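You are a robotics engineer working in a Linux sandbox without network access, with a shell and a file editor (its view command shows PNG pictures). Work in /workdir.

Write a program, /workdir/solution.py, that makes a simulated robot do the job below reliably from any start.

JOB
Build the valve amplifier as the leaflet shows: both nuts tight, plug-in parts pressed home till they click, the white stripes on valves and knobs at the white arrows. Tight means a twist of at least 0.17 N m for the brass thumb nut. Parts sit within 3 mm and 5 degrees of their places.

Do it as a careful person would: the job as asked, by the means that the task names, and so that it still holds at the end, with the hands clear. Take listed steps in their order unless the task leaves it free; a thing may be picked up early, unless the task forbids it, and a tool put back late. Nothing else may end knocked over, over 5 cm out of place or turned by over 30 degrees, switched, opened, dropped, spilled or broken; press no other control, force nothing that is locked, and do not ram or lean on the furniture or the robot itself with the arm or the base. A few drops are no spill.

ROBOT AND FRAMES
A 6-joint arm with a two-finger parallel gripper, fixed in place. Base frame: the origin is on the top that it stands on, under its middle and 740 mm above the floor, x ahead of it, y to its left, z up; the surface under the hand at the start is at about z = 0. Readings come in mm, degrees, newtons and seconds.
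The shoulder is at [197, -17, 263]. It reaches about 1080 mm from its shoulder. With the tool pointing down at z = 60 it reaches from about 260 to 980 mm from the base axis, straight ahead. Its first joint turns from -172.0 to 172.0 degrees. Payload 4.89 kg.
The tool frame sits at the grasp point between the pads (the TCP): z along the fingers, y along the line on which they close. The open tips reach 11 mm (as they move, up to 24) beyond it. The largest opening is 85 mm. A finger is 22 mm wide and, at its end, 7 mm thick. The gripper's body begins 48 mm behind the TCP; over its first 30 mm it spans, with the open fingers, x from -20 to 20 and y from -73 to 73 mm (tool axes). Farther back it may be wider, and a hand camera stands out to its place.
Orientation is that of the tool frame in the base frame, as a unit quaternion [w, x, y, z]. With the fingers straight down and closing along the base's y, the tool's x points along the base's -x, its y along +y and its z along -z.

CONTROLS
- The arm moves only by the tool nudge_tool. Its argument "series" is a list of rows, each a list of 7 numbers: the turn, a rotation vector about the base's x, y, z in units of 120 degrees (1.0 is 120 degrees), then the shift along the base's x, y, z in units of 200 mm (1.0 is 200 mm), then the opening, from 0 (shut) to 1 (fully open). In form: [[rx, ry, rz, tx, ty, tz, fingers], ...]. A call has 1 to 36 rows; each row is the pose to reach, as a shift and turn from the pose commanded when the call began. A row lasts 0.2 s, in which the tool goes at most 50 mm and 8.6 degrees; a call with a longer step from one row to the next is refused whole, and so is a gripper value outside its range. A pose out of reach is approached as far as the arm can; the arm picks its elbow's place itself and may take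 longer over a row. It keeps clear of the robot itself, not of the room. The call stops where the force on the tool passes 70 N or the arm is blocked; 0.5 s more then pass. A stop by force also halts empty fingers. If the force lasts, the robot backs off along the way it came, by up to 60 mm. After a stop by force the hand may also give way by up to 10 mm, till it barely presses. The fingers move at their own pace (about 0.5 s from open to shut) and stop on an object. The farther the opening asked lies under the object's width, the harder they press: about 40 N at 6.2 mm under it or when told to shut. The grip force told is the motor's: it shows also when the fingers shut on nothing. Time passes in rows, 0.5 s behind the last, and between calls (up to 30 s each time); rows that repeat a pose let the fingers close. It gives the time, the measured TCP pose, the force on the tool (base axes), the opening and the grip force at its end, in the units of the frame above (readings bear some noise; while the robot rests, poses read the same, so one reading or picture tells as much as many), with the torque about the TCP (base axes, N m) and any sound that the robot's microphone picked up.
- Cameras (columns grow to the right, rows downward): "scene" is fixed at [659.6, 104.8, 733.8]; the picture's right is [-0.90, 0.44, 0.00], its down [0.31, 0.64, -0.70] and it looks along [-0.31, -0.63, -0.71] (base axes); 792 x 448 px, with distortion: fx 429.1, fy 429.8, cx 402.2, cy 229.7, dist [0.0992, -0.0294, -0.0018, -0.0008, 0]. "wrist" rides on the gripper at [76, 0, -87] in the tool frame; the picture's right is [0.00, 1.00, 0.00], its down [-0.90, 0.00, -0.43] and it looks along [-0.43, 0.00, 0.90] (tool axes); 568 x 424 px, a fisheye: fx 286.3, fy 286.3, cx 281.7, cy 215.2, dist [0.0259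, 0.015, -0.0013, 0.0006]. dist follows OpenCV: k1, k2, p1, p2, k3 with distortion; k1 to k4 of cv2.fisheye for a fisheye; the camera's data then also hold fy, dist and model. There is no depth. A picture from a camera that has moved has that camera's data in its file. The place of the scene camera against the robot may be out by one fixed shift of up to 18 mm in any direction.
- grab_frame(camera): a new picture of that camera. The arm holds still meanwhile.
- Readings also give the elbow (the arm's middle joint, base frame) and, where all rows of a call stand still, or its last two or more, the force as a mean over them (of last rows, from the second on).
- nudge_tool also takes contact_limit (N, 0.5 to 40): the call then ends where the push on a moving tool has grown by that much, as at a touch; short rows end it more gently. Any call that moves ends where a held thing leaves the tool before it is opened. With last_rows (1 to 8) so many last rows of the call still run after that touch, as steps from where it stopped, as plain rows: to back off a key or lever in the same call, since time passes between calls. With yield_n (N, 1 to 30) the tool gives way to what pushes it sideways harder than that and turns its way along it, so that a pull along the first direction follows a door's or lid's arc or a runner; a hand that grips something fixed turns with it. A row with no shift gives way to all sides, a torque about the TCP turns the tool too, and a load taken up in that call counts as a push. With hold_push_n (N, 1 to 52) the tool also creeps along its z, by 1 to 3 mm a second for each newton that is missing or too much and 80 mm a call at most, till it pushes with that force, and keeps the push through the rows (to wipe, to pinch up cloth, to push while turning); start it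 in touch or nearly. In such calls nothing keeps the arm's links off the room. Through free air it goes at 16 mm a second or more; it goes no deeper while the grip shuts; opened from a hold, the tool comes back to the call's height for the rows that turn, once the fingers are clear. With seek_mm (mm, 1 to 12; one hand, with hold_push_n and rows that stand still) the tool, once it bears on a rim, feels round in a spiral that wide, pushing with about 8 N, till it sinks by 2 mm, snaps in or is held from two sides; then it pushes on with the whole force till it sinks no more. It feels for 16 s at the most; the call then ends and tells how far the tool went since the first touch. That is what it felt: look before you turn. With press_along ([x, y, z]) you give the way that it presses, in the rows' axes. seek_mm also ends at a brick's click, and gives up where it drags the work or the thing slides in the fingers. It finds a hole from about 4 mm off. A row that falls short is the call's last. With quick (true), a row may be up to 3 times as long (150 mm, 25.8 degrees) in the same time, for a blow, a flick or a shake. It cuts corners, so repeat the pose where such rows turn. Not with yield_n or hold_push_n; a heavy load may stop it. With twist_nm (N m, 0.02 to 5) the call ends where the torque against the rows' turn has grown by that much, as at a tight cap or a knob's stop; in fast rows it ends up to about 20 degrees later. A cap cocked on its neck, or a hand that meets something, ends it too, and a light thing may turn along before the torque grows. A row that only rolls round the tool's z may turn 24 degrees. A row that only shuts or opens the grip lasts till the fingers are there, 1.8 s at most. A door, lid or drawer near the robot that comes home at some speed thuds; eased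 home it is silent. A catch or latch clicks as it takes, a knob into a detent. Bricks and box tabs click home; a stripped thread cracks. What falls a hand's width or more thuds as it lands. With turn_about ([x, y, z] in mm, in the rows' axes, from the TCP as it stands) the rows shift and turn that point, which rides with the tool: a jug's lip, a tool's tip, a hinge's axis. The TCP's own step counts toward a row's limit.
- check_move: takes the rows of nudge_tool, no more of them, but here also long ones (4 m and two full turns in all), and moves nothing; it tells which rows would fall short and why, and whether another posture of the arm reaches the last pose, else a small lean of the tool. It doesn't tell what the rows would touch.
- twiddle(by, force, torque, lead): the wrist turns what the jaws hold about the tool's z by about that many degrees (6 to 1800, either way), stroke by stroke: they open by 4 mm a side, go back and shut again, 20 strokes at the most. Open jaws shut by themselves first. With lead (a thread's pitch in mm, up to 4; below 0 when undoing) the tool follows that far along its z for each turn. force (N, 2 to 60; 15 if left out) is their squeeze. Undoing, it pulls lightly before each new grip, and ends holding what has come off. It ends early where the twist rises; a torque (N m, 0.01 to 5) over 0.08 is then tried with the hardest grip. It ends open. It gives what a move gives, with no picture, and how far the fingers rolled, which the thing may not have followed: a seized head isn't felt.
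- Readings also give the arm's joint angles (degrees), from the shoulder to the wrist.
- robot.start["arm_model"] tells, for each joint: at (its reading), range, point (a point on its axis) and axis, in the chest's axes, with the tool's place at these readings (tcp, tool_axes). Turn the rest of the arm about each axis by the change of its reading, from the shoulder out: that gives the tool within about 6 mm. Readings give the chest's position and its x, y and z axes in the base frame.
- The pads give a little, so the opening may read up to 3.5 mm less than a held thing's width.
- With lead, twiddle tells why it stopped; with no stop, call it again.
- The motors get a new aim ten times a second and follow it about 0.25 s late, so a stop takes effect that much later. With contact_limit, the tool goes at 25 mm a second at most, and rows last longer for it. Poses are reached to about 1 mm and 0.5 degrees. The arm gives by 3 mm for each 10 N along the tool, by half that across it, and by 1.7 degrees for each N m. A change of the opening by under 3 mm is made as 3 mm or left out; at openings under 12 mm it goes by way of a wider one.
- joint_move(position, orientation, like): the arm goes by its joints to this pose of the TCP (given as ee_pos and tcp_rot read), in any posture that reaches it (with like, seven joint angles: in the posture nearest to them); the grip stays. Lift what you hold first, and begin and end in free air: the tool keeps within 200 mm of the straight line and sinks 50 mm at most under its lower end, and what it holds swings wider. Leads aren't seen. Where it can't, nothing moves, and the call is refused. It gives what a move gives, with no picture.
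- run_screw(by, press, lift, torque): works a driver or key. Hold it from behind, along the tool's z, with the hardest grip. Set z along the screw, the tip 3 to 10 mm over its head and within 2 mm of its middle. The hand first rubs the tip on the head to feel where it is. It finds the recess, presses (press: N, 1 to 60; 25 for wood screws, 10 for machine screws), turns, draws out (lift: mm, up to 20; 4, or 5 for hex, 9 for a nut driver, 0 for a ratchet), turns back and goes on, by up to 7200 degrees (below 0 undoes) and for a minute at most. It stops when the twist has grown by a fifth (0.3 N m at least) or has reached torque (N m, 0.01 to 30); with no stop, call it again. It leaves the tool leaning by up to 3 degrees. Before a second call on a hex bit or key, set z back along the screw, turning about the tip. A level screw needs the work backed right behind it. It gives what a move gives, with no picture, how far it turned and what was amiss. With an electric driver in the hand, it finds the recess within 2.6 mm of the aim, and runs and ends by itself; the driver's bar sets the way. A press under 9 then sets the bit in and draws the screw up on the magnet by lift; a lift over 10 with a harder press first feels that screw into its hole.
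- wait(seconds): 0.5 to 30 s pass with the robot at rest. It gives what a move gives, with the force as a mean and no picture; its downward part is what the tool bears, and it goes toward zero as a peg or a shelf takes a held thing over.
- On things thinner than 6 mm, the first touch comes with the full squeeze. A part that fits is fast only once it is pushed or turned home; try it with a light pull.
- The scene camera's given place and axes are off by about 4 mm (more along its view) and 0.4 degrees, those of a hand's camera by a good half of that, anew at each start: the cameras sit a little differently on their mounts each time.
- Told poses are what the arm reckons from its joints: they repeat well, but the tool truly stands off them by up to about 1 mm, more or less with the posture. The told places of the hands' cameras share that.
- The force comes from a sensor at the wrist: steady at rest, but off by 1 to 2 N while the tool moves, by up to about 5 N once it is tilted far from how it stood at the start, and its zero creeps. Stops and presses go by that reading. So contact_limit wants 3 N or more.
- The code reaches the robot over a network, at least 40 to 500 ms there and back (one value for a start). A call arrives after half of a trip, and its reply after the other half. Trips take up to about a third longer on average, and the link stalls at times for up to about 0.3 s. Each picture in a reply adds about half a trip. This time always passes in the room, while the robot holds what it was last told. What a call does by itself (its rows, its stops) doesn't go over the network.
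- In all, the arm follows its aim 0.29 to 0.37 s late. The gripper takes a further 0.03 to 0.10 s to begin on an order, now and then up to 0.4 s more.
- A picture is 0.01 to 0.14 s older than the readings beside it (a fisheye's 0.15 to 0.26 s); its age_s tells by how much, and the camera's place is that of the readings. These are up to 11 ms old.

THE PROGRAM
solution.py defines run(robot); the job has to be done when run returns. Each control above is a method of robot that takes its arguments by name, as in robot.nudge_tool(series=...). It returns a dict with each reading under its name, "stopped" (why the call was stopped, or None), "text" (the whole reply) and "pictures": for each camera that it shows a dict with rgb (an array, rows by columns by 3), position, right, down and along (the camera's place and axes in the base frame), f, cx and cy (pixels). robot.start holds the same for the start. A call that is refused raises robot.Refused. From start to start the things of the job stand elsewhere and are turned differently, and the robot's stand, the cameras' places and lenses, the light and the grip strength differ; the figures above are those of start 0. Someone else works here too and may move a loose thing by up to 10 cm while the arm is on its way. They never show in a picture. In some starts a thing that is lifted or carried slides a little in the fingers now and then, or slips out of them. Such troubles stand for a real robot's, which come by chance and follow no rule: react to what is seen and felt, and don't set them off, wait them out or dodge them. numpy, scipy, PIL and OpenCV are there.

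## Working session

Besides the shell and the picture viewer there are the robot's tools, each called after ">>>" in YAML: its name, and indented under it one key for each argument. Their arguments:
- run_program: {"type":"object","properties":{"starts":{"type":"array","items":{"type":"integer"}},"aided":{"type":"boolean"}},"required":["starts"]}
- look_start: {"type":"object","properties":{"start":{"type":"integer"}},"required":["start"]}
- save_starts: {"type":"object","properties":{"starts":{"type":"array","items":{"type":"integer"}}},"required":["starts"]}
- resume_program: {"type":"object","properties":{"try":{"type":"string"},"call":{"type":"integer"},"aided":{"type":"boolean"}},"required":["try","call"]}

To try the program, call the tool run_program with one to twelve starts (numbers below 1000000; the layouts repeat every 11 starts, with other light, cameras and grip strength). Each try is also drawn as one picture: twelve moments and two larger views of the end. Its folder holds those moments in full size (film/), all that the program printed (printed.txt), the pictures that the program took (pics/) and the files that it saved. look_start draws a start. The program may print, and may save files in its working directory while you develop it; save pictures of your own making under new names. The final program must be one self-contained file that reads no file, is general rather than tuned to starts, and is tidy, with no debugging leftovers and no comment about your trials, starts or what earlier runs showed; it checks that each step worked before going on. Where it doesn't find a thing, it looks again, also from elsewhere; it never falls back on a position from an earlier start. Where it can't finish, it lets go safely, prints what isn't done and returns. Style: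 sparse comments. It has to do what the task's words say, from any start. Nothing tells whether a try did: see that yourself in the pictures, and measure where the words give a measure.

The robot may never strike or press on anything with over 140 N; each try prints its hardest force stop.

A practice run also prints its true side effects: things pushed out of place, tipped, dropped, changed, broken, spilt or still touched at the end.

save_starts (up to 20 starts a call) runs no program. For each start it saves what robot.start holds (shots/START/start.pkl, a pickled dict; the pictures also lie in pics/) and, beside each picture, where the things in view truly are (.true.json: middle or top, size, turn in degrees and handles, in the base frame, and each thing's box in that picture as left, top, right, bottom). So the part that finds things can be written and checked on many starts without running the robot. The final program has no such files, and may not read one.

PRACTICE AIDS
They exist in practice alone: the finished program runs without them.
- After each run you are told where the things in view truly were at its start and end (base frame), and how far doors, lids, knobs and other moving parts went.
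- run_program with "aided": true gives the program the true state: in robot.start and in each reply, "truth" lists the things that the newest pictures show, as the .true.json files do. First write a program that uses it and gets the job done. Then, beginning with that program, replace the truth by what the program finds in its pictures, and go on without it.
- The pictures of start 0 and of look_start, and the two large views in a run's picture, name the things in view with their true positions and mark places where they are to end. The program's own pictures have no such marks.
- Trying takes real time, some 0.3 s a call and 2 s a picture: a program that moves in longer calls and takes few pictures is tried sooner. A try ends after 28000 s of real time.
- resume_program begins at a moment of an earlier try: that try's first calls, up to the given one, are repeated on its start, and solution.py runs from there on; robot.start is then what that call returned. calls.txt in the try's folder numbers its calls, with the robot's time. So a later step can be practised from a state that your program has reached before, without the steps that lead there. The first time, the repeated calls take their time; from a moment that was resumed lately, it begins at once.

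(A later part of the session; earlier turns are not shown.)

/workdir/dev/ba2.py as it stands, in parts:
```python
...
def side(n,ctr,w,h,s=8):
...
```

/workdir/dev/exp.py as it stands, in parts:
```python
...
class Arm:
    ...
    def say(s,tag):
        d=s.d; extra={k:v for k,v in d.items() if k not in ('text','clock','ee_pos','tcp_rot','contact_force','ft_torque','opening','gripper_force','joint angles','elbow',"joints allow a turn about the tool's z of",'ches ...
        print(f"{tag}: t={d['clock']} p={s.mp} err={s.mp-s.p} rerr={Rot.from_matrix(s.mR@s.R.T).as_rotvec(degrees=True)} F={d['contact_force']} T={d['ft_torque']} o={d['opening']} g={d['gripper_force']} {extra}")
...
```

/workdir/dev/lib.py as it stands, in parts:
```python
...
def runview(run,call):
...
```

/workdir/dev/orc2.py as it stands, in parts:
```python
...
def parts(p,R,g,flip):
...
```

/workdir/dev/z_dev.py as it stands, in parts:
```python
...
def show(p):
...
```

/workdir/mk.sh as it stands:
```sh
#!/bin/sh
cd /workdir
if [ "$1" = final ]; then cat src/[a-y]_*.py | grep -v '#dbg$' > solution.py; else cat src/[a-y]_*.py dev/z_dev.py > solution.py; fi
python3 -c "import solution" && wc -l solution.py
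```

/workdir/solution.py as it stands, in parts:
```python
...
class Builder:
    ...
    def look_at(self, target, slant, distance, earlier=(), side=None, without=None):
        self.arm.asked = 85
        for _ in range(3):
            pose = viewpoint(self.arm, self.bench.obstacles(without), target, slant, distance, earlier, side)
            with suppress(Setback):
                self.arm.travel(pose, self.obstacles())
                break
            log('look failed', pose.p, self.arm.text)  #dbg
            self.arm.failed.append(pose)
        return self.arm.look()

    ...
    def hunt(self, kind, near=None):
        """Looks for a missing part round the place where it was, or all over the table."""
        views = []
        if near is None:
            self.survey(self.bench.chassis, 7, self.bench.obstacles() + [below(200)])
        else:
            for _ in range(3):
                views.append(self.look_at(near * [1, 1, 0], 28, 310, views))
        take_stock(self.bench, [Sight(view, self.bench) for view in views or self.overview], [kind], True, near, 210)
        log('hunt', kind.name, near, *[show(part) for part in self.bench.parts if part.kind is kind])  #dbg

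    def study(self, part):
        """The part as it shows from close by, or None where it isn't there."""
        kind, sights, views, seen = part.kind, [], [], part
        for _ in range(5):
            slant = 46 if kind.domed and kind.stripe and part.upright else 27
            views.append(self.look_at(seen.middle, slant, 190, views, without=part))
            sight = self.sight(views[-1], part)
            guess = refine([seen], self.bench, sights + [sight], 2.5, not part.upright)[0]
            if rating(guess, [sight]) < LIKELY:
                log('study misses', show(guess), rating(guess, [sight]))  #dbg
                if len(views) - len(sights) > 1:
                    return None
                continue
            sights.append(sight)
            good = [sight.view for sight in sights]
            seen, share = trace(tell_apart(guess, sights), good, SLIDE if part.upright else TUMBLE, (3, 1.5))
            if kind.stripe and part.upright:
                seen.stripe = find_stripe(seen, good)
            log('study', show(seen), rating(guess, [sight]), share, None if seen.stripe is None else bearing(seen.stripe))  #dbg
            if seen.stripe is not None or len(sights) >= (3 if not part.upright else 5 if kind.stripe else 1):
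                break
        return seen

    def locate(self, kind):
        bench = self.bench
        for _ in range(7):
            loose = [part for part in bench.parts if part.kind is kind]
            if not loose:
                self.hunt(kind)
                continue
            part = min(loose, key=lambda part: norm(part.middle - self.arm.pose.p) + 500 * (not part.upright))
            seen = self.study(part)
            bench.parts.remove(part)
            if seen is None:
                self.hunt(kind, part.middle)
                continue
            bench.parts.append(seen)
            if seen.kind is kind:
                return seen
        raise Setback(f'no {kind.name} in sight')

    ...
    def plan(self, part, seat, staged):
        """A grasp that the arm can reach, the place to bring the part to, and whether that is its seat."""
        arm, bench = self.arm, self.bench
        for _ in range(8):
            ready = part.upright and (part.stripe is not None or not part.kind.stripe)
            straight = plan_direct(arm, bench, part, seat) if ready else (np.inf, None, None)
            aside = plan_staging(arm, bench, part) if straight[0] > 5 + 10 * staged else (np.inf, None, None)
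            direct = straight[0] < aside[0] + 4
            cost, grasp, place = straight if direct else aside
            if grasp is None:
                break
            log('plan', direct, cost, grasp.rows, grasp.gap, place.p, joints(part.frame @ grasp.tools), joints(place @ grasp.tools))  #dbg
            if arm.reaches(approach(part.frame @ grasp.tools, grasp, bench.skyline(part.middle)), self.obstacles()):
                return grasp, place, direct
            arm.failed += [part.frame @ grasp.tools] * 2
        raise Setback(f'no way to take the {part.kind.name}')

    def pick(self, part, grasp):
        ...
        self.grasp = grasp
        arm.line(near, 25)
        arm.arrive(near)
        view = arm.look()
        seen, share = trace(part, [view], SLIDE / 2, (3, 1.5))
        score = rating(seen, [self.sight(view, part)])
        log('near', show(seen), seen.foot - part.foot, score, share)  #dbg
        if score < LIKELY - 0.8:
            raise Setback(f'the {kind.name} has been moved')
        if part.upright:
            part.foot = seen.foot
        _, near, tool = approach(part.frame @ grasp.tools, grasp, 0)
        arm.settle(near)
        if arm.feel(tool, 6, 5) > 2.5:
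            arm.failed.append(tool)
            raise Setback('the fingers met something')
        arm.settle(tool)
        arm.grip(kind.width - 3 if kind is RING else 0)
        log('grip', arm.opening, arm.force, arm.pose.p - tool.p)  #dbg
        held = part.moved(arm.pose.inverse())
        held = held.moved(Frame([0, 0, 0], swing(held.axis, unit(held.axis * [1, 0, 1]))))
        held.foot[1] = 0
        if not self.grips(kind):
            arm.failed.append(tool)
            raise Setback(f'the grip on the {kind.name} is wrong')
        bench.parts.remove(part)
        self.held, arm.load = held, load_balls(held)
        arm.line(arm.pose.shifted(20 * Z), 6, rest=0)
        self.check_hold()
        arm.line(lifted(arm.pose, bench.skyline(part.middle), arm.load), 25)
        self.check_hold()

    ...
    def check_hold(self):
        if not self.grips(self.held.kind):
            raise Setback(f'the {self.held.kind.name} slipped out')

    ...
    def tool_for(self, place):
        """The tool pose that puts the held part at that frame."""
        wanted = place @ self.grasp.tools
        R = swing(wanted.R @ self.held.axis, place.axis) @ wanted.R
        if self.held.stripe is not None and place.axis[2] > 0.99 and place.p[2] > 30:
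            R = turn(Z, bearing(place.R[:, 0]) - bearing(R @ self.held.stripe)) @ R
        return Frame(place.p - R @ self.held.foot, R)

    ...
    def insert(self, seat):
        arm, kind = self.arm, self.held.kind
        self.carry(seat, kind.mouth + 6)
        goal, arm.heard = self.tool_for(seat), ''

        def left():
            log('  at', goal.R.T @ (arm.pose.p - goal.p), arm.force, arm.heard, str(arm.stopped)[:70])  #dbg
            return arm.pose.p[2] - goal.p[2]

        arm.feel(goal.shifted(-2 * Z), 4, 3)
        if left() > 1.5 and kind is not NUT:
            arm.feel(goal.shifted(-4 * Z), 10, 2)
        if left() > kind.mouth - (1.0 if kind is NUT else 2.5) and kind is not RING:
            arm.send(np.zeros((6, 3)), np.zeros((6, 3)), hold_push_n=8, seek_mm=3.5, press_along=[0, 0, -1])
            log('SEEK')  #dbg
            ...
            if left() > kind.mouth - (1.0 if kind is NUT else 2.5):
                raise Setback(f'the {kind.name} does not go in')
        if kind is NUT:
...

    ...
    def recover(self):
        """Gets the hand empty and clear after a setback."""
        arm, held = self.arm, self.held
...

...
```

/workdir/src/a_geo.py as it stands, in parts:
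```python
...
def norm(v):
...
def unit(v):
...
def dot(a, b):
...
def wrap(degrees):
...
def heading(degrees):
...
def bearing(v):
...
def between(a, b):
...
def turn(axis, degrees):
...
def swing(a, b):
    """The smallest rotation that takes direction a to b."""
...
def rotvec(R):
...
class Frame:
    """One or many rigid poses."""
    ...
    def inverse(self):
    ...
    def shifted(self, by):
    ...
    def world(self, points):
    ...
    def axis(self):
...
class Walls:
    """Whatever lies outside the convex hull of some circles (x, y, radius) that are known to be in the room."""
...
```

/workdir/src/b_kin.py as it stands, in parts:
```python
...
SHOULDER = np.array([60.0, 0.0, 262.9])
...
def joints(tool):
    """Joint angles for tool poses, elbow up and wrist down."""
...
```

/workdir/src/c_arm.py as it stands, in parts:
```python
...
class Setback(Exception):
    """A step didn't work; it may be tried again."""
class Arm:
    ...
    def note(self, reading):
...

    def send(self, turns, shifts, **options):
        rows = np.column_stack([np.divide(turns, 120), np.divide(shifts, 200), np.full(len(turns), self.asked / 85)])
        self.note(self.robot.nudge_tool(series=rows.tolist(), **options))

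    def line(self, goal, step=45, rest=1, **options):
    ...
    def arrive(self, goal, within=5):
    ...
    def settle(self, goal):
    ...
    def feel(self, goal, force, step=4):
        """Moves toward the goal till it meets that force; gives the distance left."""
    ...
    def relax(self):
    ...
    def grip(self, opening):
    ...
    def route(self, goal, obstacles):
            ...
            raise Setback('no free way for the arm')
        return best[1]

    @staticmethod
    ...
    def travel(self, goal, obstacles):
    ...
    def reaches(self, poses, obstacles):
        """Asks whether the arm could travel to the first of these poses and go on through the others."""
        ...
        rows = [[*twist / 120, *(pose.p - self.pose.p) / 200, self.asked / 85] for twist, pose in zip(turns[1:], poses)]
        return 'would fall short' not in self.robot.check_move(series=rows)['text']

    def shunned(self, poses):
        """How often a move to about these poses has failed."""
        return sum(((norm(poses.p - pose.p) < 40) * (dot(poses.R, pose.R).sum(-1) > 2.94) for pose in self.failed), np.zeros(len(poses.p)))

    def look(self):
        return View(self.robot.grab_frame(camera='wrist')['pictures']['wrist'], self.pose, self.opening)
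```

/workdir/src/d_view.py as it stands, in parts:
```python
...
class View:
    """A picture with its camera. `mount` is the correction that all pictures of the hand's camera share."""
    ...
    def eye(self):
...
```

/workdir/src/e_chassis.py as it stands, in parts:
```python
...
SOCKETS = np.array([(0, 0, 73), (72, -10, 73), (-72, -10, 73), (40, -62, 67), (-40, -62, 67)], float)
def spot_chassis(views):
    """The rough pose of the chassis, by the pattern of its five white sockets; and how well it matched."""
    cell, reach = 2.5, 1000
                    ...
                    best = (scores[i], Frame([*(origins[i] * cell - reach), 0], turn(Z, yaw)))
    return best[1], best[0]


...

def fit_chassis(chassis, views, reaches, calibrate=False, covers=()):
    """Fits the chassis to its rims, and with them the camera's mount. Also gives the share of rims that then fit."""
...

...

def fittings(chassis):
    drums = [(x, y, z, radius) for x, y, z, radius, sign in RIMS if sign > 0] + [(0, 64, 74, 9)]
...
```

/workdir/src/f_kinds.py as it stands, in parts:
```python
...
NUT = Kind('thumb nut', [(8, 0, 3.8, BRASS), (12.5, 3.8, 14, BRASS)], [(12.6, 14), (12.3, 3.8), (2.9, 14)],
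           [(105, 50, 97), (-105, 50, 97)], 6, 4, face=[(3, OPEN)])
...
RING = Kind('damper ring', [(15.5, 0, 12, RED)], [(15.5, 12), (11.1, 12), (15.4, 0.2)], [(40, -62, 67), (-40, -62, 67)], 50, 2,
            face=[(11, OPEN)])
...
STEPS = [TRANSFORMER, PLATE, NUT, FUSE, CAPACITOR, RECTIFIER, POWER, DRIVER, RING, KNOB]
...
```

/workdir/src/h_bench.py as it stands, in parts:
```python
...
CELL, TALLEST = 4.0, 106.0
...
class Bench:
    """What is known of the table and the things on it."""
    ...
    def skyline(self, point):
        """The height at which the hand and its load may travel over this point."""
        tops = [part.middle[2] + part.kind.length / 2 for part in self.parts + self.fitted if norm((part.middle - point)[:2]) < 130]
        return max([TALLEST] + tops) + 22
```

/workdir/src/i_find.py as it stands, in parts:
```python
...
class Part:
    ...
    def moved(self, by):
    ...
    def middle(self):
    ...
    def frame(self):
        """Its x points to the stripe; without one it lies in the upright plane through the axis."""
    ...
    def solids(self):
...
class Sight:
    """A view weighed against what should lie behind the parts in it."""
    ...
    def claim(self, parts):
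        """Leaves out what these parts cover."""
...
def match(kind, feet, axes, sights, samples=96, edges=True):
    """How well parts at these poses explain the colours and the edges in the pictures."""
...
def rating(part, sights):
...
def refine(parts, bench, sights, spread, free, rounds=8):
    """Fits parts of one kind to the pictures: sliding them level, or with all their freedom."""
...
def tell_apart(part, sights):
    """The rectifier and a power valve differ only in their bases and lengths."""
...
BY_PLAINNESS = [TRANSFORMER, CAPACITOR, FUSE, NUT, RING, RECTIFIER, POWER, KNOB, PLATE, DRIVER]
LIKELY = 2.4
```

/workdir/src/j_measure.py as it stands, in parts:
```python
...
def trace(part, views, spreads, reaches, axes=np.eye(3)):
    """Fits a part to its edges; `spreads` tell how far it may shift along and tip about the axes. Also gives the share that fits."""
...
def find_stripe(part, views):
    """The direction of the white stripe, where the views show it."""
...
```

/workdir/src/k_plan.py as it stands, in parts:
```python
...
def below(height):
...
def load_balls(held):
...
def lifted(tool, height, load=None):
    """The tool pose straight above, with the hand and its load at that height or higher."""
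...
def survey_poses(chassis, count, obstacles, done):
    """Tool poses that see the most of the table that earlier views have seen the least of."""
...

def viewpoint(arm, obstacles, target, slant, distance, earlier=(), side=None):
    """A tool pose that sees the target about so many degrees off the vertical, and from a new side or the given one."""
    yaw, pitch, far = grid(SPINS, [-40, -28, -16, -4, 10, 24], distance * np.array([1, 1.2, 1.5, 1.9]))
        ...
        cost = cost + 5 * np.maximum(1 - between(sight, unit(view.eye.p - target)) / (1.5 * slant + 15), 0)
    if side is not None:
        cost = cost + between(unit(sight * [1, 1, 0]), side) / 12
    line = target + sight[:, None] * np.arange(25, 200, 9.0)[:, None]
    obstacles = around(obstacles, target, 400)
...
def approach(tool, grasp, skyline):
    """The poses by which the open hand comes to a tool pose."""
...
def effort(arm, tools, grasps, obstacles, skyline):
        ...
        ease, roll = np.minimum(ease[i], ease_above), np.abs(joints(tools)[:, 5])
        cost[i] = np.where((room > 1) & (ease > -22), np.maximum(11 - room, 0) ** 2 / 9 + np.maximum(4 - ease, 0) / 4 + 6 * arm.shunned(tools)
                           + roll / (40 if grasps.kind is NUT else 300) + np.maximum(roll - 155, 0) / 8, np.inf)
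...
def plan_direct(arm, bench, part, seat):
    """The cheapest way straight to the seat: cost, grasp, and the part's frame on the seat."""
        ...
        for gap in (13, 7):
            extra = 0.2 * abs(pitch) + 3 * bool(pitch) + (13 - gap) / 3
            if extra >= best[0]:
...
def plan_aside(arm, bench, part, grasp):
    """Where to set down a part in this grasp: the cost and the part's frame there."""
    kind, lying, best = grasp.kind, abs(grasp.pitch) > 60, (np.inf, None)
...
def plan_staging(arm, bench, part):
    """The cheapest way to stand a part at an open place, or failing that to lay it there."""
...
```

```bash
cd /workdir; cat > /tmp/a.py <<'E'
exec(open('/workdir/dev/lib.py').read())
import re
K={k.name[:5]:k for k in STEPS}
rows=[]
for run in ('013_start0','014_start0'):
  for l in open(f'runs/{run}/printed.txt'):
    m=re.match(r'\d+s #(\d+) hold <(.....) \[(.*?)\]',l)
    if not m: continue
    v=runview(run,int(m[1])); k=K[m[2]]; mid=np.array(m[3].split(),float); p=Part(k,mid-k.length/2*Z)
    y=v.tool.R[:,1]; A=np.stack([np.cross(y,Z),y,Z],1)*[-1,1,1]
    out=[]
    for sp in ([2,1,.01,.1,1,.01],[.01,1,4,.1,1,.01],[2,1,4,.1,1,.01]):
        s,sh=trace(p,[v],np.array(sp),(4,2,1.5),A); out.append(np.r_[A.T@(s.middle-p.middle),sh])
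    s,sh=trace(Part(k,p.foot-4*Z),[v],np.array([.01,1,4,.1,1,.01]),(4,2,1.5),A); out.append(np.r_[A.T@(s.middle-p.middle),sh])
    print(run[:3],m[1],m[2],'x %5.2f y %5.2f %.2f | z %5.2f %.2f | x %5.2f z %5.2f %.2f | z %5.2f %.2f'%(*out[0][[0,1,3]],*out[1][2:],*out[2][[0,2,3]],*out[3][2:]))
E
python3 /tmp/a.py
```

```text
013 56 ring  x  0.14 y  0.11 0.73 | z -0.08 0.69 | x  0.37 z  0.37 0.79 | z -0.12 0.66
013 59 ring  x -0.20 y  0.26 0.63 | z  0.55 0.66 | x  0.20 z  0.81 0.68 | z  0.44 0.70
013 81 ring  x  0.17 y  0.39 0.72 | z -0.12 0.70 | x  0.40 z  0.22 0.67 | z -0.14 0.65
013 84 ring  x  0.41 y  0.37 0.79 | z -0.27 0.66 | x  0.62 z  0.18 0.81 | z -0.38 0.68
013 130 clamp x -0.29 y  0.29 0.48 | z  0.38 0.43 | x -0.23 z  0.09 0.46 | z  0.36 0.43
013 133 clamp x -0.42 y -0.36 0.58 | z  0.55 0.57 | x -0.39 z  0.04 0.57 | z  0.45 0.41
013 155 clamp x  0.04 y  0.25 0.45 | z -0.13 0.46 | x  0.13 z  0.11 0.44 | z -0.20 0.43
013 158 clamp x  1.68 y  0.40 0.47 | z -2.20 0.56 | x -0.22 z -2.45 0.53 | z -2.27 0.55
013 204 thumb x -0.01 y  0.00 0.55 | z  0.06 0.50 | x  0.60 z  0.98 0.53 | z -0.05 0.55
013 207 thumb x  0.10 y -0.01 0.54 | z -0.04 0.54 | x  0.70 z  0.88 0.55 | z -0.14 0.53
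013 213 thumb x  0.11 y  0.22 0.61 | z -0.18 0.60 | x  0.53 z  0.56 0.60 | z -0.19 0.60
013 216 thumb x -0.37 y  0.24 0.57 | z  0.54 0.55 | x  0.07 z  0.66 0.55 | z  0.48 0.57
013 237 thumb x  0.60 y  0.17 0.56 | z -0.83 0.51 | x  0.88 z  0.39 0.56 | z -0.94 0.51
013 240 thumb x  0.44 y  0.43 0.61 | z -0.64 0.60 | x  1.01 z  0.83 0.61 | z -0.72 0.57
013 246 thumb x  0.92 y  0.20 0.59 | z -1.49 0.44 | x  1.43 z  0.79 0.43 | z -1.30 0.44
013 249 thumb x  0.72 y  0.27 0.55 | z -1.08 0.53 | x  0.82 z  0.12 0.55 | z -1.14 0.56
013 270 thumb x -0.01 y  0.21 0.52 | z  0.08 0.53 | x  0.42 z  0.69 0.55 | z -0.05 0.49
013 273 thumb x  0.08 y  0.36 0.60 | z -0.11 0.59 | x  0.61 z  0.79 0.61 | z -0.14 0.61
013 296 thumb x -0.10 y -0.04 0.62 | z  0.12 0.63 | x  0.29 z  0.57 0.57 | z  0.12 0.57
013 299 thumb x  0.17 y  0.27 0.71 | z -0.21 0.70 | x  0.56 z  0.57 0.69 | z -0.19 0.71
013 305 thumb x  0.10 y  0.01 0.65 | z -0.13 0.61 | x  0.60 z  0.75 0.59 | z -0.15 0.63
013 308 thumb x  0.04 y  0.41 0.54 | z -0.06 0.54 | x  0.72 z  1.01 0.55 | z -0.13 0.54
013 329 thumb x -1.00 y  0.07 0.59 | z  1.44 0.62 | x -0.34 z  0.95 0.62 | z -6.74 0.10
013 332 thumb x -0.42 y  0.24 0.57 | z  0.62 0.61 | x  0.44 z  1.20 0.62 | z  0.54 0.58
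013 358 fuse  x -0.50 y -0.24 0.49 | z  0.67 0.45 | x  2.02 z  3.20 0.46 | z -6.06 0.12
013 361 fuse  x -0.30 y  0.52 0.73 | z  0.46 0.72 | x -0.53 z -0.24 0.73 | z  0.01 0.47
013 388 capac x -0.24 y  0.36 0.90 | z  0.20 0.90 | x -0.23 z  0.01 0.88 | z -1.31 0.42
013 391 capac x -0.33 y  0.51 0.80 | z  0.22 0.82 | x -0.45 z -0.11 0.80 | z -1.40 0.32
013 417 capac x -0.23 y  0.07 0.92 | z  0.28 0.94 | x -0.08 z  0.21 0.94 | z -1.71 0.46
013 420 capac x -0.55 y  0.13 0.83 | z  0.76 0.90 | x -0.18 z  0.50 0.87 | z -1.32 0.41
013 445 recti x  0.02 y  0.24 0.55 | z -0.61 0.58 | x  0.02 z -0.57 0.61 | z -0.72 0.65
013 448 recti x  0.08 y  0.70 0.47 | z -0.97 0.42 | x -0.27 z -1.17 0.39 | z -1.53 0.45
013 471 recti x  0.19 y -0.00 0.63 | z -0.23 0.60 | x -0.02 z -0.27 0.61 | z -3.59 0.49
013 474 recti x -0.61 y  0.19 0.46 | z  0.83 0.47 | x -0.23 z  0.58 0.48 | z -3.49 0.39
013 504 power x  0.40 y -0.62 0.76 | z -1.10 0.73 | x -0.10 z -0.98 0.73 | z -1.09 0.72
013 508 power x -0.14 y  0.51 0.45 | z  0.11 0.43 | x -0.30 z -0.16 0.46 | z -1.33 0.45
013 541 power x -0.12 y  0.07 0.75 | z  0.21 0.75 | x  0.45 z  0.86 0.80 | z -0.88 0.76
013 544 power x  0.14 y  0.19 0.40 | z  0.03 0.38 | x  1.20 z  1.69 0.49 | z -1.16 0.43
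013 568 drive x -0.52 y -0.05 0.64 | z  0.65 0.60 | x -0.53 z -0.06 0.63 | z  0.56 0.61
013 571 drive x -0.94 y  0.43 0.83 | z  0.50 0.54 | x  0.93 z  1.62 0.59 | z -0.64 0.53
013 594 drive x -0.81 y  0.10 0.74 | z  1.15 0.66 | x -1.36 z -1.20 0.77 | z  0.35 0.47
013 597 drive x -0.23 y  0.27 0.62 | z  0.67 0.64 | x  0.58 z  1.63 0.63 | z -1.08 0.53
013 620 dampe x -0.01 y  0.26 0.48 | z  0.02 0.49 | x  0.26 z  0.51 0.50 | z -0.43 0.48
013 623 dampe x  0.10 y  0.41 0.56 | z -0.06 0.56 | x  0.77 z  1.43 0.60 | z -0.33 0.56
013 646 dampe x  0.16 y  0.51 0.62 | z -0.18 0.57 | x  0.42 z  0.39 0.60 | z -0.82 0.61
013 649 dampe x  0.48 y  0.48 0.44 | z -0.78 0.49 | x  0.90 z  0.95 0.52 | z -1.01 0.46
014 83 fuse  x  0.51 y  0.32 0.93 | z -2.04 0.93 | x  0.38 z -0.61 0.93 | z -2.08 0.95
014 86 fuse  x  0.26 y  0.54 0.87 | z -1.50 0.90 | x  0.02 z -1.12 0.85 | z -1.53 0.92
014 106 fuse  x -0.37 y  0.43 0.74 | z  0.63 0.65 | x -0.92 z -0.84 0.74 | z -5.15 0.26
014 109 fuse  x  0.26 y  0.30 0.72 | z -0.18 0.72 | x -0.11 z -0.55 0.77 | z -0.20 0.71
014 127 fuse  x  0.01 y  0.17 0.80 | z  0.08 0.80 | x  0.19 z  0.26 0.80 | z  0.05 0.90
014 147 capac x -0.36 y  0.24 0.95 | z  0.27 0.93 | x -0.46 z -0.09 0.96 | z -1.29 0.36
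014 150 capac x -0.18 y  0.39 0.86 | z  0.13 0.87 | x -0.38 z -0.18 0.87 | z -1.45 0.35
014 171 capac x -0.24 y  0.31 0.87 | z  0.32 0.91 | x  0.10 z  0.46 0.92 | z -1.76 0.48
014 174 capac x  0.36 y  0.38 0.91 | z -0.41 0.82 | x  0.60 z  0.32 0.92 | z -0.42 0.81
014 190 capac x -0.01 y  0.08 0.71 | z -0.08 0.71 | x -0.29 z -0.24 0.71 | z -0.73 0.22
014 214 power x -0.07 y -0.03 0.61 | z  0.20 0.63 | x -0.21 z -0.15 0.56 | z -3.94 0.54
014 217 power x -0.19 y  0.53 0.43 | z  0.13 0.46 | x -0.86 z -0.86 0.39 | z -4.15 0.32
014 230 power x -0.57 y  0.42 0.54 | z  0.58 0.53 | x -0.58 z -0.02 0.53 | z -1.37 0.47
014 250 drive x -0.82 y -0.04 0.77 | z  1.02 0.72 | x -0.72 z  0.13 0.79 | z  0.35 0.69
014 253 drive x -0.30 y  0.67 0.55 | z  0.41 0.49 | x  0.20 z  0.67 0.56 | z -2.82 0.26
014 264 drive x -0.96 y -0.14 0.57 | z  1.20 0.59 | x -0.79 z  0.26 0.59 | z -0.51 0.38
```

```bash
cd /workdir; cp src/m_job.py dev/m_job_v1.py; python3 - <<'E'
def sub(f,a,b):
    s=open(f).read(); assert s.count(a)==1,(f,a,s.count(a)); open(f,'w').write(s.replace(a,b))
sub('src/c_arm.py',"        self.note(self.robot.nudge_tool(series=rows.tolist(), **options))\n",
"""        self.order('nudge_tool', series=rows.tolist(), **options)
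""")
sub('src/c_arm.py',"    def send(self,","""    def order(self, control, **arguments):
        try:
            reading = getattr(self.robot, control)(**arguments)
        except self.robot.Refused as refusal:
            raise Setback(f'a move was refused ({refusal})') from refusal
        self.note(reading)
        return reading

    def send(self,""")
sub('src/c_arm.py',"""        return sum(((norm(poses.p - pose.p) < 40) * (dot(poses.R, pose.R).sum(-1) > 2.94) for pose in self.failed), np.zeros(len(poses.p)))
""","""        return sum(((norm(poses.p - pose.p) < 40) * (0.35 * (poses.axis @ pose.axis > 0.993) + 0.65 * (dot(poses.R, pose.R).sum(-1) > 2.94))
                    for pose in self.failed), np.zeros(len(poses.p)))
""")
sub('src/c_arm.py',"""        return 'would fall short' not in self.robot.check_move(series=rows)['text']
""","""        with suppress(self.robot.Refused):
            return 'would fall short' not in self.robot.check_move(series=rows)['text']
        return True
""")
sub('src/k_plan.py',"np.maximum(4 - ease, 0) / 4 + 6","np.maximum(6 - ease, 0) / 4 + 4 * (ease < 1) + 6")
sub('src/k_plan.py',"0.2 * abs(pitch) + 3 * bool(pitch) +","abs(pitch) * (0.4 if kind.length < 30 else 0.2) +")
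sub('src/h_bench.py',"""        tops = [part.middle[2] + part.kind.length / 2 for part in self.parts + self.fitted if norm((part.middle - point)[:2]) < 130]
        return max([TALLEST] + tops) + 22
""","""        tops = [part.middle[2] + part.kind.length / 2 for part in self.parts + self.fitted if norm((part.middle - point)[:2]) < 150]
        return max([TALLEST] + tops) + 22

    def move_chassis(self, chassis):
        self.fitted = [part.moved(chassis @ self.chassis.inverse()) for part in self.fitted]
        self.chassis = chassis

    def covers(self):
        return [solid for part in self.fitted for solid in part.solids()]
""")
s=open('src/j_measure.py').read()
s+='''def trace_held(held, view):
    """The held part in the tool frame as the view shows it: slid down, or else a little off to the side."""
    part, across = held.moved(view.tool), view.tool.R[:, 1]
    axes = np.stack([np.cross(across, Z), across, Z], -1)
    fits = [trace(part.moved(Frame(-drop * Z)), [view], np.array([0.01, 1, 3, 0.1, 1, 0.01]), (4, 2, 1.5), axes) for drop in (0, 3, 6, 9)]
    slid, _ = max(fits, key=lambda fit: fit[1] + 0.08 * (fit is fits[0]))
    if (part.middle - slid.middle)[2] > 1.6:
        return Part(held.kind, held.foot + view.tool.R.T @ Z * (slid.middle - part.middle)[2], held.axis, stripe=held.stripe)
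    seen, _ = trace(part, [view], np.array([1, 1, 0.01, 0.01, 0.01, 0.01]), (3, 1.5), axes)
    return Part(held.kind, held.foot + view.tool.R.T @ (seen.middle - part.middle) / 2, held.axis, stripe=held.stripe)


'''
open('src/j_measure.py','w').write(s)
E
tail -c 300 src/j_measure.py | cat -A | tail -4
cat > src/m_job.py <<'E'
# ---------------------------------------------------------------- the job

SLIDE, TUMBLE = np.array([5, 5, 0.01, 0.01, 0.01, 0.01]), np.array([5, 5, 3, 5, 5, 5])
PROBES = [np.zeros(3), *1.3 * heading(np.arange(0, 360, 60.0)), *2.6 * heading(np.arange(30, 390, 40.0))]
NUT_TORQUE, NUT_LEAD = 0.23, 1.0


class Builder:
    def __init__(self, robot):
        self.robot, self.arm, self.bench = robot, Arm(robot), None
        self.held, self.grasp, self.chassis_in_doubt = None, None, False

    # ------------------------------------------------------------ looking

    def obstacles(self):
        return self.bench.obstacles() + [below(TALLEST)]

    def survey(self, chassis, count, obstacles, earlier=()):
        poses, views = survey_poses(chassis, count, obstacles, earlier), []
        self.arm.asked = 85
        while poses:
            nearest = np.argmin([norm((joints(pose) - joints(self.arm.pose)) * [2, 1, 1, 1, 1, 1]) for pose in poses])
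            with suppress(Setback):
                self.arm.travel(poses.pop(nearest), obstacles)
            views.append(self.arm.look())
        return views

    def look_at(self, target, slant, distance, earlier=(), without=None):
        self.arm.asked = 85
        for _ in range(3):
            pose = viewpoint(self.arm, self.bench.obstacles(without), target, slant, distance, earlier)
            with suppress(Setback):
                self.arm.travel(pose, self.obstacles())
                break
            log('look failed', pose.p, self.arm.stopped)  #dbg
            self.arm.failed.append(pose)
        return self.arm.look()

    def sight(self, view, without=None):
        sight = Sight(view, self.bench)
        sight.claim([part for part in self.bench.parts + self.bench.fitted if part is not without])
        return sight

    def get_bearings(self):
        """Finds the chassis, the things round it and the parts."""
        arm, views = self.arm, [View(self.robot.start['pictures']['scene'])]
        arm.line(Frame([*arm.pose.p[:2], max(345, arm.pose.p[2])], arm.pose.R))
        guess = spot_chassis(views + [arm.look()])
        for attempt in range(3):
            guess = guess or Frame(arm.pose.p * [1, 1, 0])
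            views = self.survey(guess, 14, [below(275), Walls([(*SHOULDER[:2], 260), (*guess.p[:2], 500)])], views[:0] if not attempt else views)
            chassis = find_chassis(views, guess, calibrate=True)
            if chassis and norm(chassis.p - guess.p) < 120:
                break
            guess = chassis or spot_chassis(views)
        if chassis is None:
            raise Setback('no chassis in sight')
        self.bench = Bench(chassis, views)
        self.take_stock(views, BY_PLAINNESS)
        self.measure_chassis(views)

    def take_stock(self, views, kinds, toppled=False):
        bench = self.bench
        for extra in (0, 7, 7):
            views = views + self.survey(bench.chassis, extra, bench.obstacles() + [below(200)], views) if extra else views
            take_stock(bench, [Sight(view, bench) for view in views], kinds, toppled or bool(extra))
            log('stock', len(bench.parts), *[show(part) for part in bench.parts])  #dbg
            if not any(map(bench.lacks, kinds)):
                break

    def measure_chassis(self, overview=()):
        bench, views = self.bench, []
        for slant, distance in ((18, 165), (18, 165), (18, 165), (18, 165), (40, 190), (40, 190))[:6 if overview else 3]:
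            views.append(self.look_at(bench.chassis.world([0, -5, 70]), slant, distance, views))
        chassis, share = fit_chassis(bench.chassis, [*views, *overview], (4, 2, 1.5), bool(overview), bench.covers())
        log('chassis', chassis.p, bearing(chassis.R[:, 0]), share, View.mount)  #dbg
        if (share or 0) < PLAIN_RIMS:
            chassis = find_chassis(self.survey(bench.chassis, 8, bench.obstacles() + [below(220)]), bench.chassis, fitted=bench.fitted)
            if chassis is None:
                raise Setback('the chassis is not where it was')
        bench.move_chassis(chassis)
        self.chassis_in_doubt = share is None or share < PLAIN_RIMS

    def hunt(self, kind, near=None):
        """Looks for a missing part round the place where it was, or all over the table."""
        bench, views = self.bench, []
        if near is None:
            self.take_stock(self.survey(bench.chassis, 12, bench.obstacles() + [below(200)]), [kind], True)
            return
        for _ in range(3):
            views.append(self.look_at(near * [1, 1, 0], 28, 310, views))
        take_stock(bench, [Sight(view, bench) for view in views], [kind], True, near, 210)
        log('hunt', kind.name, near, *[show(part) for part in bench.parts if part.kind is kind])  #dbg

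    def study(self, part):
        """The part as it shows from close by, or None where it isn't there."""
        kind, sights, views, seen = part.kind, [], [], part
        for _ in range(5):
            slant = 46 if kind.domed and kind.stripe and part.upright else 27
            views.append(self.look_at(seen.middle, slant, 190, views, without=part))
            sight = self.sight(views[-1], part)
            guess = refine([seen], self.bench, sights + [sight], 2.5, not part.upright)[0]
            if rating(guess, [sight]) < LIKELY:
                log('study misses', show(guess), rating(guess, [sight]))  #dbg
                if len(views) - len(sights) > 1:
                    return None
                continue
            sights.append(sight)
            good = [sight.view for sight in sights]
            seen, _ = trace(tell_apart(guess, sights), good, SLIDE if part.upright else TUMBLE, (3, 1.5))
            if kind.stripe and part.upright:
                seen.stripe = find_stripe(seen, good)
            log('study', show(seen), rating(guess, [sight]), _, None if seen.stripe is None else bearing(seen.stripe))  #dbg
            if len(sights) >= (3 if not part.upright else 1 if not kind.stripe else 2 if seen.stripe is not None else 5):
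                break
        return seen

    def locate(self, kind):
        bench = self.bench
        for _ in range(6):
            loose = [part for part in bench.parts if part.kind is kind]
            if not loose:
                self.hunt(kind)
                if not any(part.kind is kind for part in bench.parts):
                    break
                continue
            part = min(loose, key=lambda part: norm(part.middle - self.arm.pose.p) + 500 * (not part.upright))
            seen = self.study(part)
            bench.parts.remove(part)
            if seen is None:
                self.hunt(kind, part.middle)
                continue
            bench.parts.append(seen)
            if seen.kind is kind:
                return seen
        raise Setback(f'no {kind.name} in sight')

    # ------------------------------------------------------------ handling

    def plan(self, part, seat, staged):
        """A grasp that the arm can reach, the place to bring the part to, and whether that is its seat."""
        arm, bench = self.arm, self.bench
        for _ in range(14):
            ready = part.upright and (part.stripe is not None or not part.kind.stripe)
            straight = plan_direct(arm, bench, part, seat) if ready else (np.inf, None, None)
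            aside = plan_staging(arm, bench, part) if straight[0] > 5 + 10 * staged else (np.inf, None, None)
            direct = straight[0] < aside[0] + 4
            cost, grasp, place = straight if direct else aside
            if grasp is None:
                break
            log('plan', direct, cost, grasp.rows, grasp.gap, place.p, joints(part.frame @ grasp.tools), joints(place @ grasp.tools))  #dbg
            if arm.reaches(approach(part.frame @ grasp.tools, grasp, bench.skyline(part.middle)), self.obstacles()):
                return grasp, place, direct
            arm.failed += [part.frame @ grasp.tools] * 2
        raise Setback(f'no way to take the {part.kind.name}')

    def pick(self, part, grasp):
        arm, kind, bench = self.arm, part.kind, self.bench
        over, near, tool = approach(part.frame @ grasp.tools, grasp, bench.skyline(part.middle))
        arm.asked = grasp.opening
        arm.travel(over, self.obstacles())
        self.grasp = grasp
        arm.line(near, 25)
        arm.arrive(near)
        view = arm.look()
        seen, _ = trace(part, [view], SLIDE / 2, (3, 1.5))
        log('near', show(seen), seen.foot - part.foot, rating(seen, [self.sight(view, part)]), _)  #dbg
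        if rating(seen, [self.sight(view, part)]) < LIKELY - 0.8:
            raise Setback(f'the {kind.name} has been moved')
        if part.upright:
            part.foot = seen.foot
        _, near, tool = approach(part.frame @ grasp.tools, grasp, 0)
        arm.settle(near)
        if arm.feel(tool, 6, 5) > 2.5:
            arm.failed.append(tool)
            raise Setback('the fingers met something')
        arm.settle(tool)
        arm.grip(kind.width - 3 if kind is RING else 0)
        log('grip', arm.opening, arm.force, arm.pose.p - tool.p)  #dbg
        if not self.grips(kind):
            arm.failed.append(tool)
            raise Setback(f'the grip on the {kind.name} is wrong')
        held = part.moved(arm.pose.inverse())
        held = held.moved(Frame([0, 0, 0], swing(held.axis, unit(held.axis * [1, 0, 1]))))
        held.foot[1] = 0
        bench.parts.remove(part)
        self.held, arm.load = held, load_balls(held)
        arm.line(arm.pose.shifted(20 * Z), 6, rest=0)
        self.check_hold()
        arm.line(lifted(arm.pose, bench.skyline(part.middle), arm.load), 25)
        self.check_hold()

    def grips(self, kind):
        return abs(self.arm.opening - kind.width) < (1.8 if kind is RING else 3.2)

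    def check_hold(self):
        if not self.grips(self.held.kind):
            raise Setback(f'the {self.held.kind.name} slipped out')

    def tool_for(self, place):
        """The tool pose that puts the held part at that frame."""
        wanted = place @ self.grasp.tools
        R = swing(wanted.R @ self.held.axis, place.axis) @ wanted.R
        if self.held.stripe is not None and place.axis[2] > 0.99 and place.p[2] > 30:
            R = turn(Z, bearing(place.R[:, 0]) - bearing(R @ self.held.stripe)) @ R
        return Frame(place.p - R @ self.held.foot, R)

    def carry(self, place, gap):
        self.arm.travel(lifted(self.tool_for(place).shifted(gap * Z), self.bench.skyline(place.p), self.arm.load), self.obstacles())
        self.check_hold()

    def lower(self, place, gap):
        """Brings the held part down to that gap above a place, and sees how it sits in the fingers."""
        arm, tool = self.arm, self.tool_for(place).shifted(gap * Z)
        arm.line(tool, 20)
        self.check_hold()
        arm.arrive(tool)
        view = arm.look()
        before = self.held  #dbg
        self.held = trace_held(self.held, view)
        log('hold', show(before.moved(view.tool)), 'change', view.tool.R @ (self.held.foot - before.foot))  #dbg
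        return view

    def let_go(self):
        arm, grasp = self.arm, self.grasp
        arm.relax()
        self.held = arm.load = self.grasp = None
        arm.grip(grasp.opening)
        over, near, _ = approach(arm.pose, grasp, self.bench.skyline(arm.pose.p))
        arm.line(near, 12, rest=0)
        arm.line(over, 25)

    def set_down(self, place):
        self.carry(place, 18)
        self.lower(place, 18)
        self.arm.feel(self.tool_for(place).shifted(-7 * Z), 3.5, 2)
        log('set down', (self.arm.pose.p - self.tool_for(place).p)[2], self.arm.force)  #dbg
        self.check_hold()
        self.bench.parts.append(Part(self.held.kind, place.p, place.axis))
        self.let_go()

    def sighted_chassis(self, view):
        """The chassis by what is known and by this view, which is believed where they differ plainly."""
        bench = self.bench
        seen, share = fit_chassis(bench.chassis, [view], (4, 2, 1.5), covers=bench.covers() + self.held.moved(view.tool).solids())
        off = norm(seen.world(SOCKETS) - bench.chassis.world(SOCKETS)).mean()
        log('local', view.tool.R.T @ (seen.p - bench.chassis.p), off, share)  #dbg
        if share is not None and share < PLAIN_RIMS - 0.1:
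            self.chassis_in_doubt = True
            raise Setback('the chassis has been moved')
        if off > 1.2:
            self.chassis_in_doubt = True
            return seen
        return Frame((seen.p + bench.chassis.p) / 2, turn(Z, bearing(seen.R[:, 0] + bench.chassis.R[:, 0])))

    def insert(self, seat):
        arm, kind, spot = self.arm, self.held.kind, self.bench.chassis.inverse() @ seat
        gap = kind.mouth + 12
        self.carry(seat, gap)
        seat = self.sighted_chassis(arm.look()) @ spot
        seat = self.sighted_chassis(self.lower(seat, gap)) @ spot
        goal, arm.heard = self.tool_for(seat), ''

        def left():
            log('  at', goal.R.T @ (arm.pose.p - goal.p), arm.force, arm.heard, 'STOP' * bool(arm.stopped))  #dbg
            self.check_hold()
            return arm.pose.p[2] - goal.p[2]

        for probe in PROBES:
            above = goal.shifted(probe + (kind.mouth + 4) * Z)
            arm.line(above, 6)
            arm.settle(above)
            arm.feel(goal.shifted(probe - 2 * Z), 4, 3)
            if kind is NUT:
                self.tighten(left())
                break
            if left() > 1.5:
                arm.feel(goal.shifted(probe - 4 * Z), 10, 2)
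            if left() < 0.62 * kind.mouth:
                break
            self.chassis_in_doubt = True
            arm.relax()
            arm.line(arm.pose.shifted(3 * Z), rest=0)
        else:
            raise Setback(f'the {kind.name} does not go in')
        for force in (30, 38) if kind.clicks else (18,) * (kind is not NUT):
            if 'snap' not in arm.heard if kind.clicks else left() > 2:
                arm.relax()
                arm.feel(arm.pose.shifted(-(left() + 2 + 0.5 * force) * Z), force, 1.5)
        if 'snap' not in arm.heard if kind.clicks else kind is not NUT and left() > 3.5:
            raise Setback(f'the {kind.name} does not go home')
        log('IN', kind.name, arm.pose.p[2] - goal.p[2], arm.heard)  #dbg
        self.bench.fitted.append(Part(kind, self.bench.chassis.world(spot.p)))
        self.let_go()

    def tighten(self, left):
        arm, rolled = self.arm, 0
        if abs(left - NUT.mouth) > 4:
            raise Setback('the thumb nut does not meet its stud')
        while rolled < 3000:
            reading = arm.order('twiddle', by=1800, lead=NUT_LEAD, torque=NUT_TORQUE, force=15)
            rolled += max(reading['fingers rolled'], 150)
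            log('twiddle', rolled, arm.pose.p, arm.opening, arm.stopped, '|', arm.text.split('fingers rolled')[-1].replace('\n', '; '))  #dbg
            if arm.stopped:
                break
        arm.grip(0)  #dbg
        for _ in range(2):  #dbg
            before = arm.pose  #dbg
            reading = arm.order('nudge_tool', series=[[0, 0, -0.6 * k / 120, 0, 0, 0, 0] for k in (*range(1, 12), 11, 11)], twist_nm=0.19)  #dbg
            log('twist', rotvec(arm.pose.R @ before.R.T), reading['ft_torque'], arm.opening, arm.stopped)  #dbg
            if arm.stopped: break  #dbg

    def recover(self):
        """Gets the hand empty and clear after a setback."""
        arm, held = self.arm, self.held
        if held and self.grips(held.kind):
            with suppress(Setback):
                arm.relax()
                arm.line(lifted(arm.pose, self.bench.skyline(arm.pose.p), arm.load), 12)
                self.check_hold()
                place = plan_aside(arm, self.bench, None, self.grasp)[1]
                if place:
                    self.set_down(place)
        held, where = self.held, arm.pose.p
        if self.grasp:
            self.let_go()
        if held:
            self.hunt(held.kind, where)

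    def fit(self, kind, spot):
        bench, staged, count = self.bench, 0, len(self.bench.fitted)
        for _ in range(9):
            try:
                if self.chassis_in_doubt:
                    self.measure_chassis()
                part = self.locate(kind)
                grasp, place, direct = self.plan(part, bench.chassis @ Frame(spot, turn(Z, -90.0)), staged)
                self.pick(part, grasp)
                (self.insert if direct else self.set_down)(place)
                staged += 1
            except Setback as setback:
                log('SETBACK', setback, '|', self.arm.stopped, self.arm.pose.p)  #dbg
                with suppress(Setback):
                    self.recover()
            if len(bench.fitted) > count:
                view = self.arm.look()  #dbg
                seen, share = trace(bench.fitted[-1], [view], np.array([0.3, 0.3, 3, 0.1, 0.1, 0.1]), (4, 2))  #dbg
                stripe = find_stripe(bench.fitted[-1], [view]) if kind.stripe else None  #dbg
                log('after', show(seen), seen.foot - bench.fitted[-1].foot, share, None if stripe is None else wrap(bearing(stripe) - bearing(-bench.chassis.R[:, 1])), 'want y', bearing(bench.chassis.R[:, 0]) - 90)  #dbg
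                return
        raise Setback(f'the {kind.name} could not be fitted')

    def build(self):
        self.get_bearings()
        for kind in STEPS:
            for spot in kind.seats:
                self.fit(kind, spot)

    def stand_clear(self):
        arm = self.arm
        with suppress(Setback):
            if self.grasp:
                self.let_go()
            arm.asked = 85
            if self.bench:
                arm.travel(viewpoint(arm, self.bench.obstacles(), self.bench.chassis.world([0, 0, 70]), 25, 330), self.obstacles())

    def undone(self):
        fitted = [part.kind for part in self.bench.fitted] if self.bench else []
        return [kind.name for kind in STEPS for _ in kind.seats[fitted.count(kind):]]


def run(robot):
    builder = Builder(robot)
    try:
        builder.build()
    except Setback as setback:
        print(f'Stopped: {setback}. Not fitted: {", ".join(builder.undone())}.')
    builder.stand_clear()
E
python3 - <<'E'
def sub(f,a,b):
    s=open(f).read(); assert s.count(a)==1,(f,a,s.count(a)); open(f,'w').write(s.replace(a,b))
f='/workdir/src/e_chassis.py'
sub(f,'''white sockets; and how well it matched."""''','''white sockets."""''')
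sub(f,"    return best[1], best[0]\n","    return best[1]\n")
sub(f,"def fittings(chassis):",'''def find_chassis(views, guess, calibrate=False, fitted=()):
    """The chassis in views of the whole table, or None. `fitted` are the parts on it as it stood at the guess."""
    views = sorted(views, key=lambda view: between(unit(guess.p - view.eye.p), view.eye.axis))
    for group in (views[:4], views[4:8], views[8:]):
        chassis = spot_chassis(group)
        if chassis:
            covers = [solid for part in fitted for solid in part.moved(chassis @ guess.inverse()).solids()]
            chassis, _ = fit_chassis(chassis, views, (5, 3), covers=covers)
            chassis, share = fit_chassis(chassis, views, (3, 2, 1.5), calibrate, covers)
            log('find chassis', chassis.p, share)  #dbg
            if (share or 0) > PLAIN_RIMS - 0.1:
                return chassis
            if calibrate:
                View.mount = np.zeros(6)
    return None


def fittings(chassis):''')
sub(f,"def fit_chassis(","PLAIN_RIMS = 0.5\n\n\ndef fit_chassis(")
sub(f,"-1))])\n\n\nPLAIN","-1))])\nPLAIN")
f='/workdir/src/k_plan.py'
sub(f,"distance, earlier=(), side=None):","distance, earlier=()):")
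sub(f,", and from a new side or the given one.",", and from a new side.")
sub(f,"""    if side is not None:
        cost = cost + between(unit(sight * [1, 1, 0]), side) / 12
""","")
E
./mk.sh; python3 - <<'E'
exec(open('/workdir/dev/lib.py').read())
def log(*a): print(*a)
for k in range(11):
    st,views,T=survey(k); View.mount=np.zeros(6)
    g=spot_chassis([View(st['pictures']['scene'])]); g2=spot_chassis([View(st['pictures']['scene']),View(st['pictures']['wrist'])])
    print(k,g.p,g2.p); c=find_chassis(views,g,True)
E
```

```text
    seen, _ = trace(part, [view], np.array([1, 1, 0.01, 0.01, 0.01, 0.01]), (3, 1.5), axes)$
    return Part(held.kind, held.foot + view.tool.R.T @ (seen.middle - part.middle) / 2, held.axis, stripe=held.stripe)$
$
$
1748 solution.py
0 [ 364.64 -633.07    0.  ] [ 364.64 -633.07    0.  ]
find chassis [ 371.87 -627.41    0.  ] 0.9580931263858093
1 [ 267.5 -542.5    0. ] [ 267.5 -542.5    0. ]
find chassis [ 282.75 -551.29    0.  ] 0.9286510590858417
2 [545.  307.5   0. ] [545.  307.5   0. ]
find chassis [547.44 314.93   0.  ] 0.8747763864042933
3 [ 297.19 -431.64    0.  ] [ 297.19 -431.64    0.  ]
find chassis [ 302.65 -437.03    0.  ] 0.89512876202296
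4 [ 339.7 -549.1    0. ] [ 339.7 -549.1    0. ]
find chassis [ 350.16 -534.21    0.  ] 0.9169248099127006
5 [ 290.36 -548.08    0.  ] [ 290.36 -548.08    0.  ]
find chassis [ 297.92 -553.77    0.  ] 0.9103987884906612
6 [ 223. -550.    0.] [ 223. -550.    0.]
find chassis [ 242.98 -558.01    0.  ] 0.8818716440807978
7 [613.47 124.67   0.  ] [613.47 124.67   0.  ]
find chassis [624.7  142.94   0.  ] 0.9523809523809523
8 [ 393.08 -514.64    0.  ] [ 393.08 -514.64    0.  ]
find chassis [ 411.32 -524.01    0.  ] 0.7954070981210856
9 [ 416.24 -497.52    0.  ] [ 416.24 -497.52    0.  ]
find chassis [ 424.26 -500.22    0.  ] 0.9362570117287098
10 [ 279.64 -508.07    0.  ] [ 279.64 -508.07    0.  ]
find chassis [ 285.48 -521.71    0.  ] 0.8637089052026812
```

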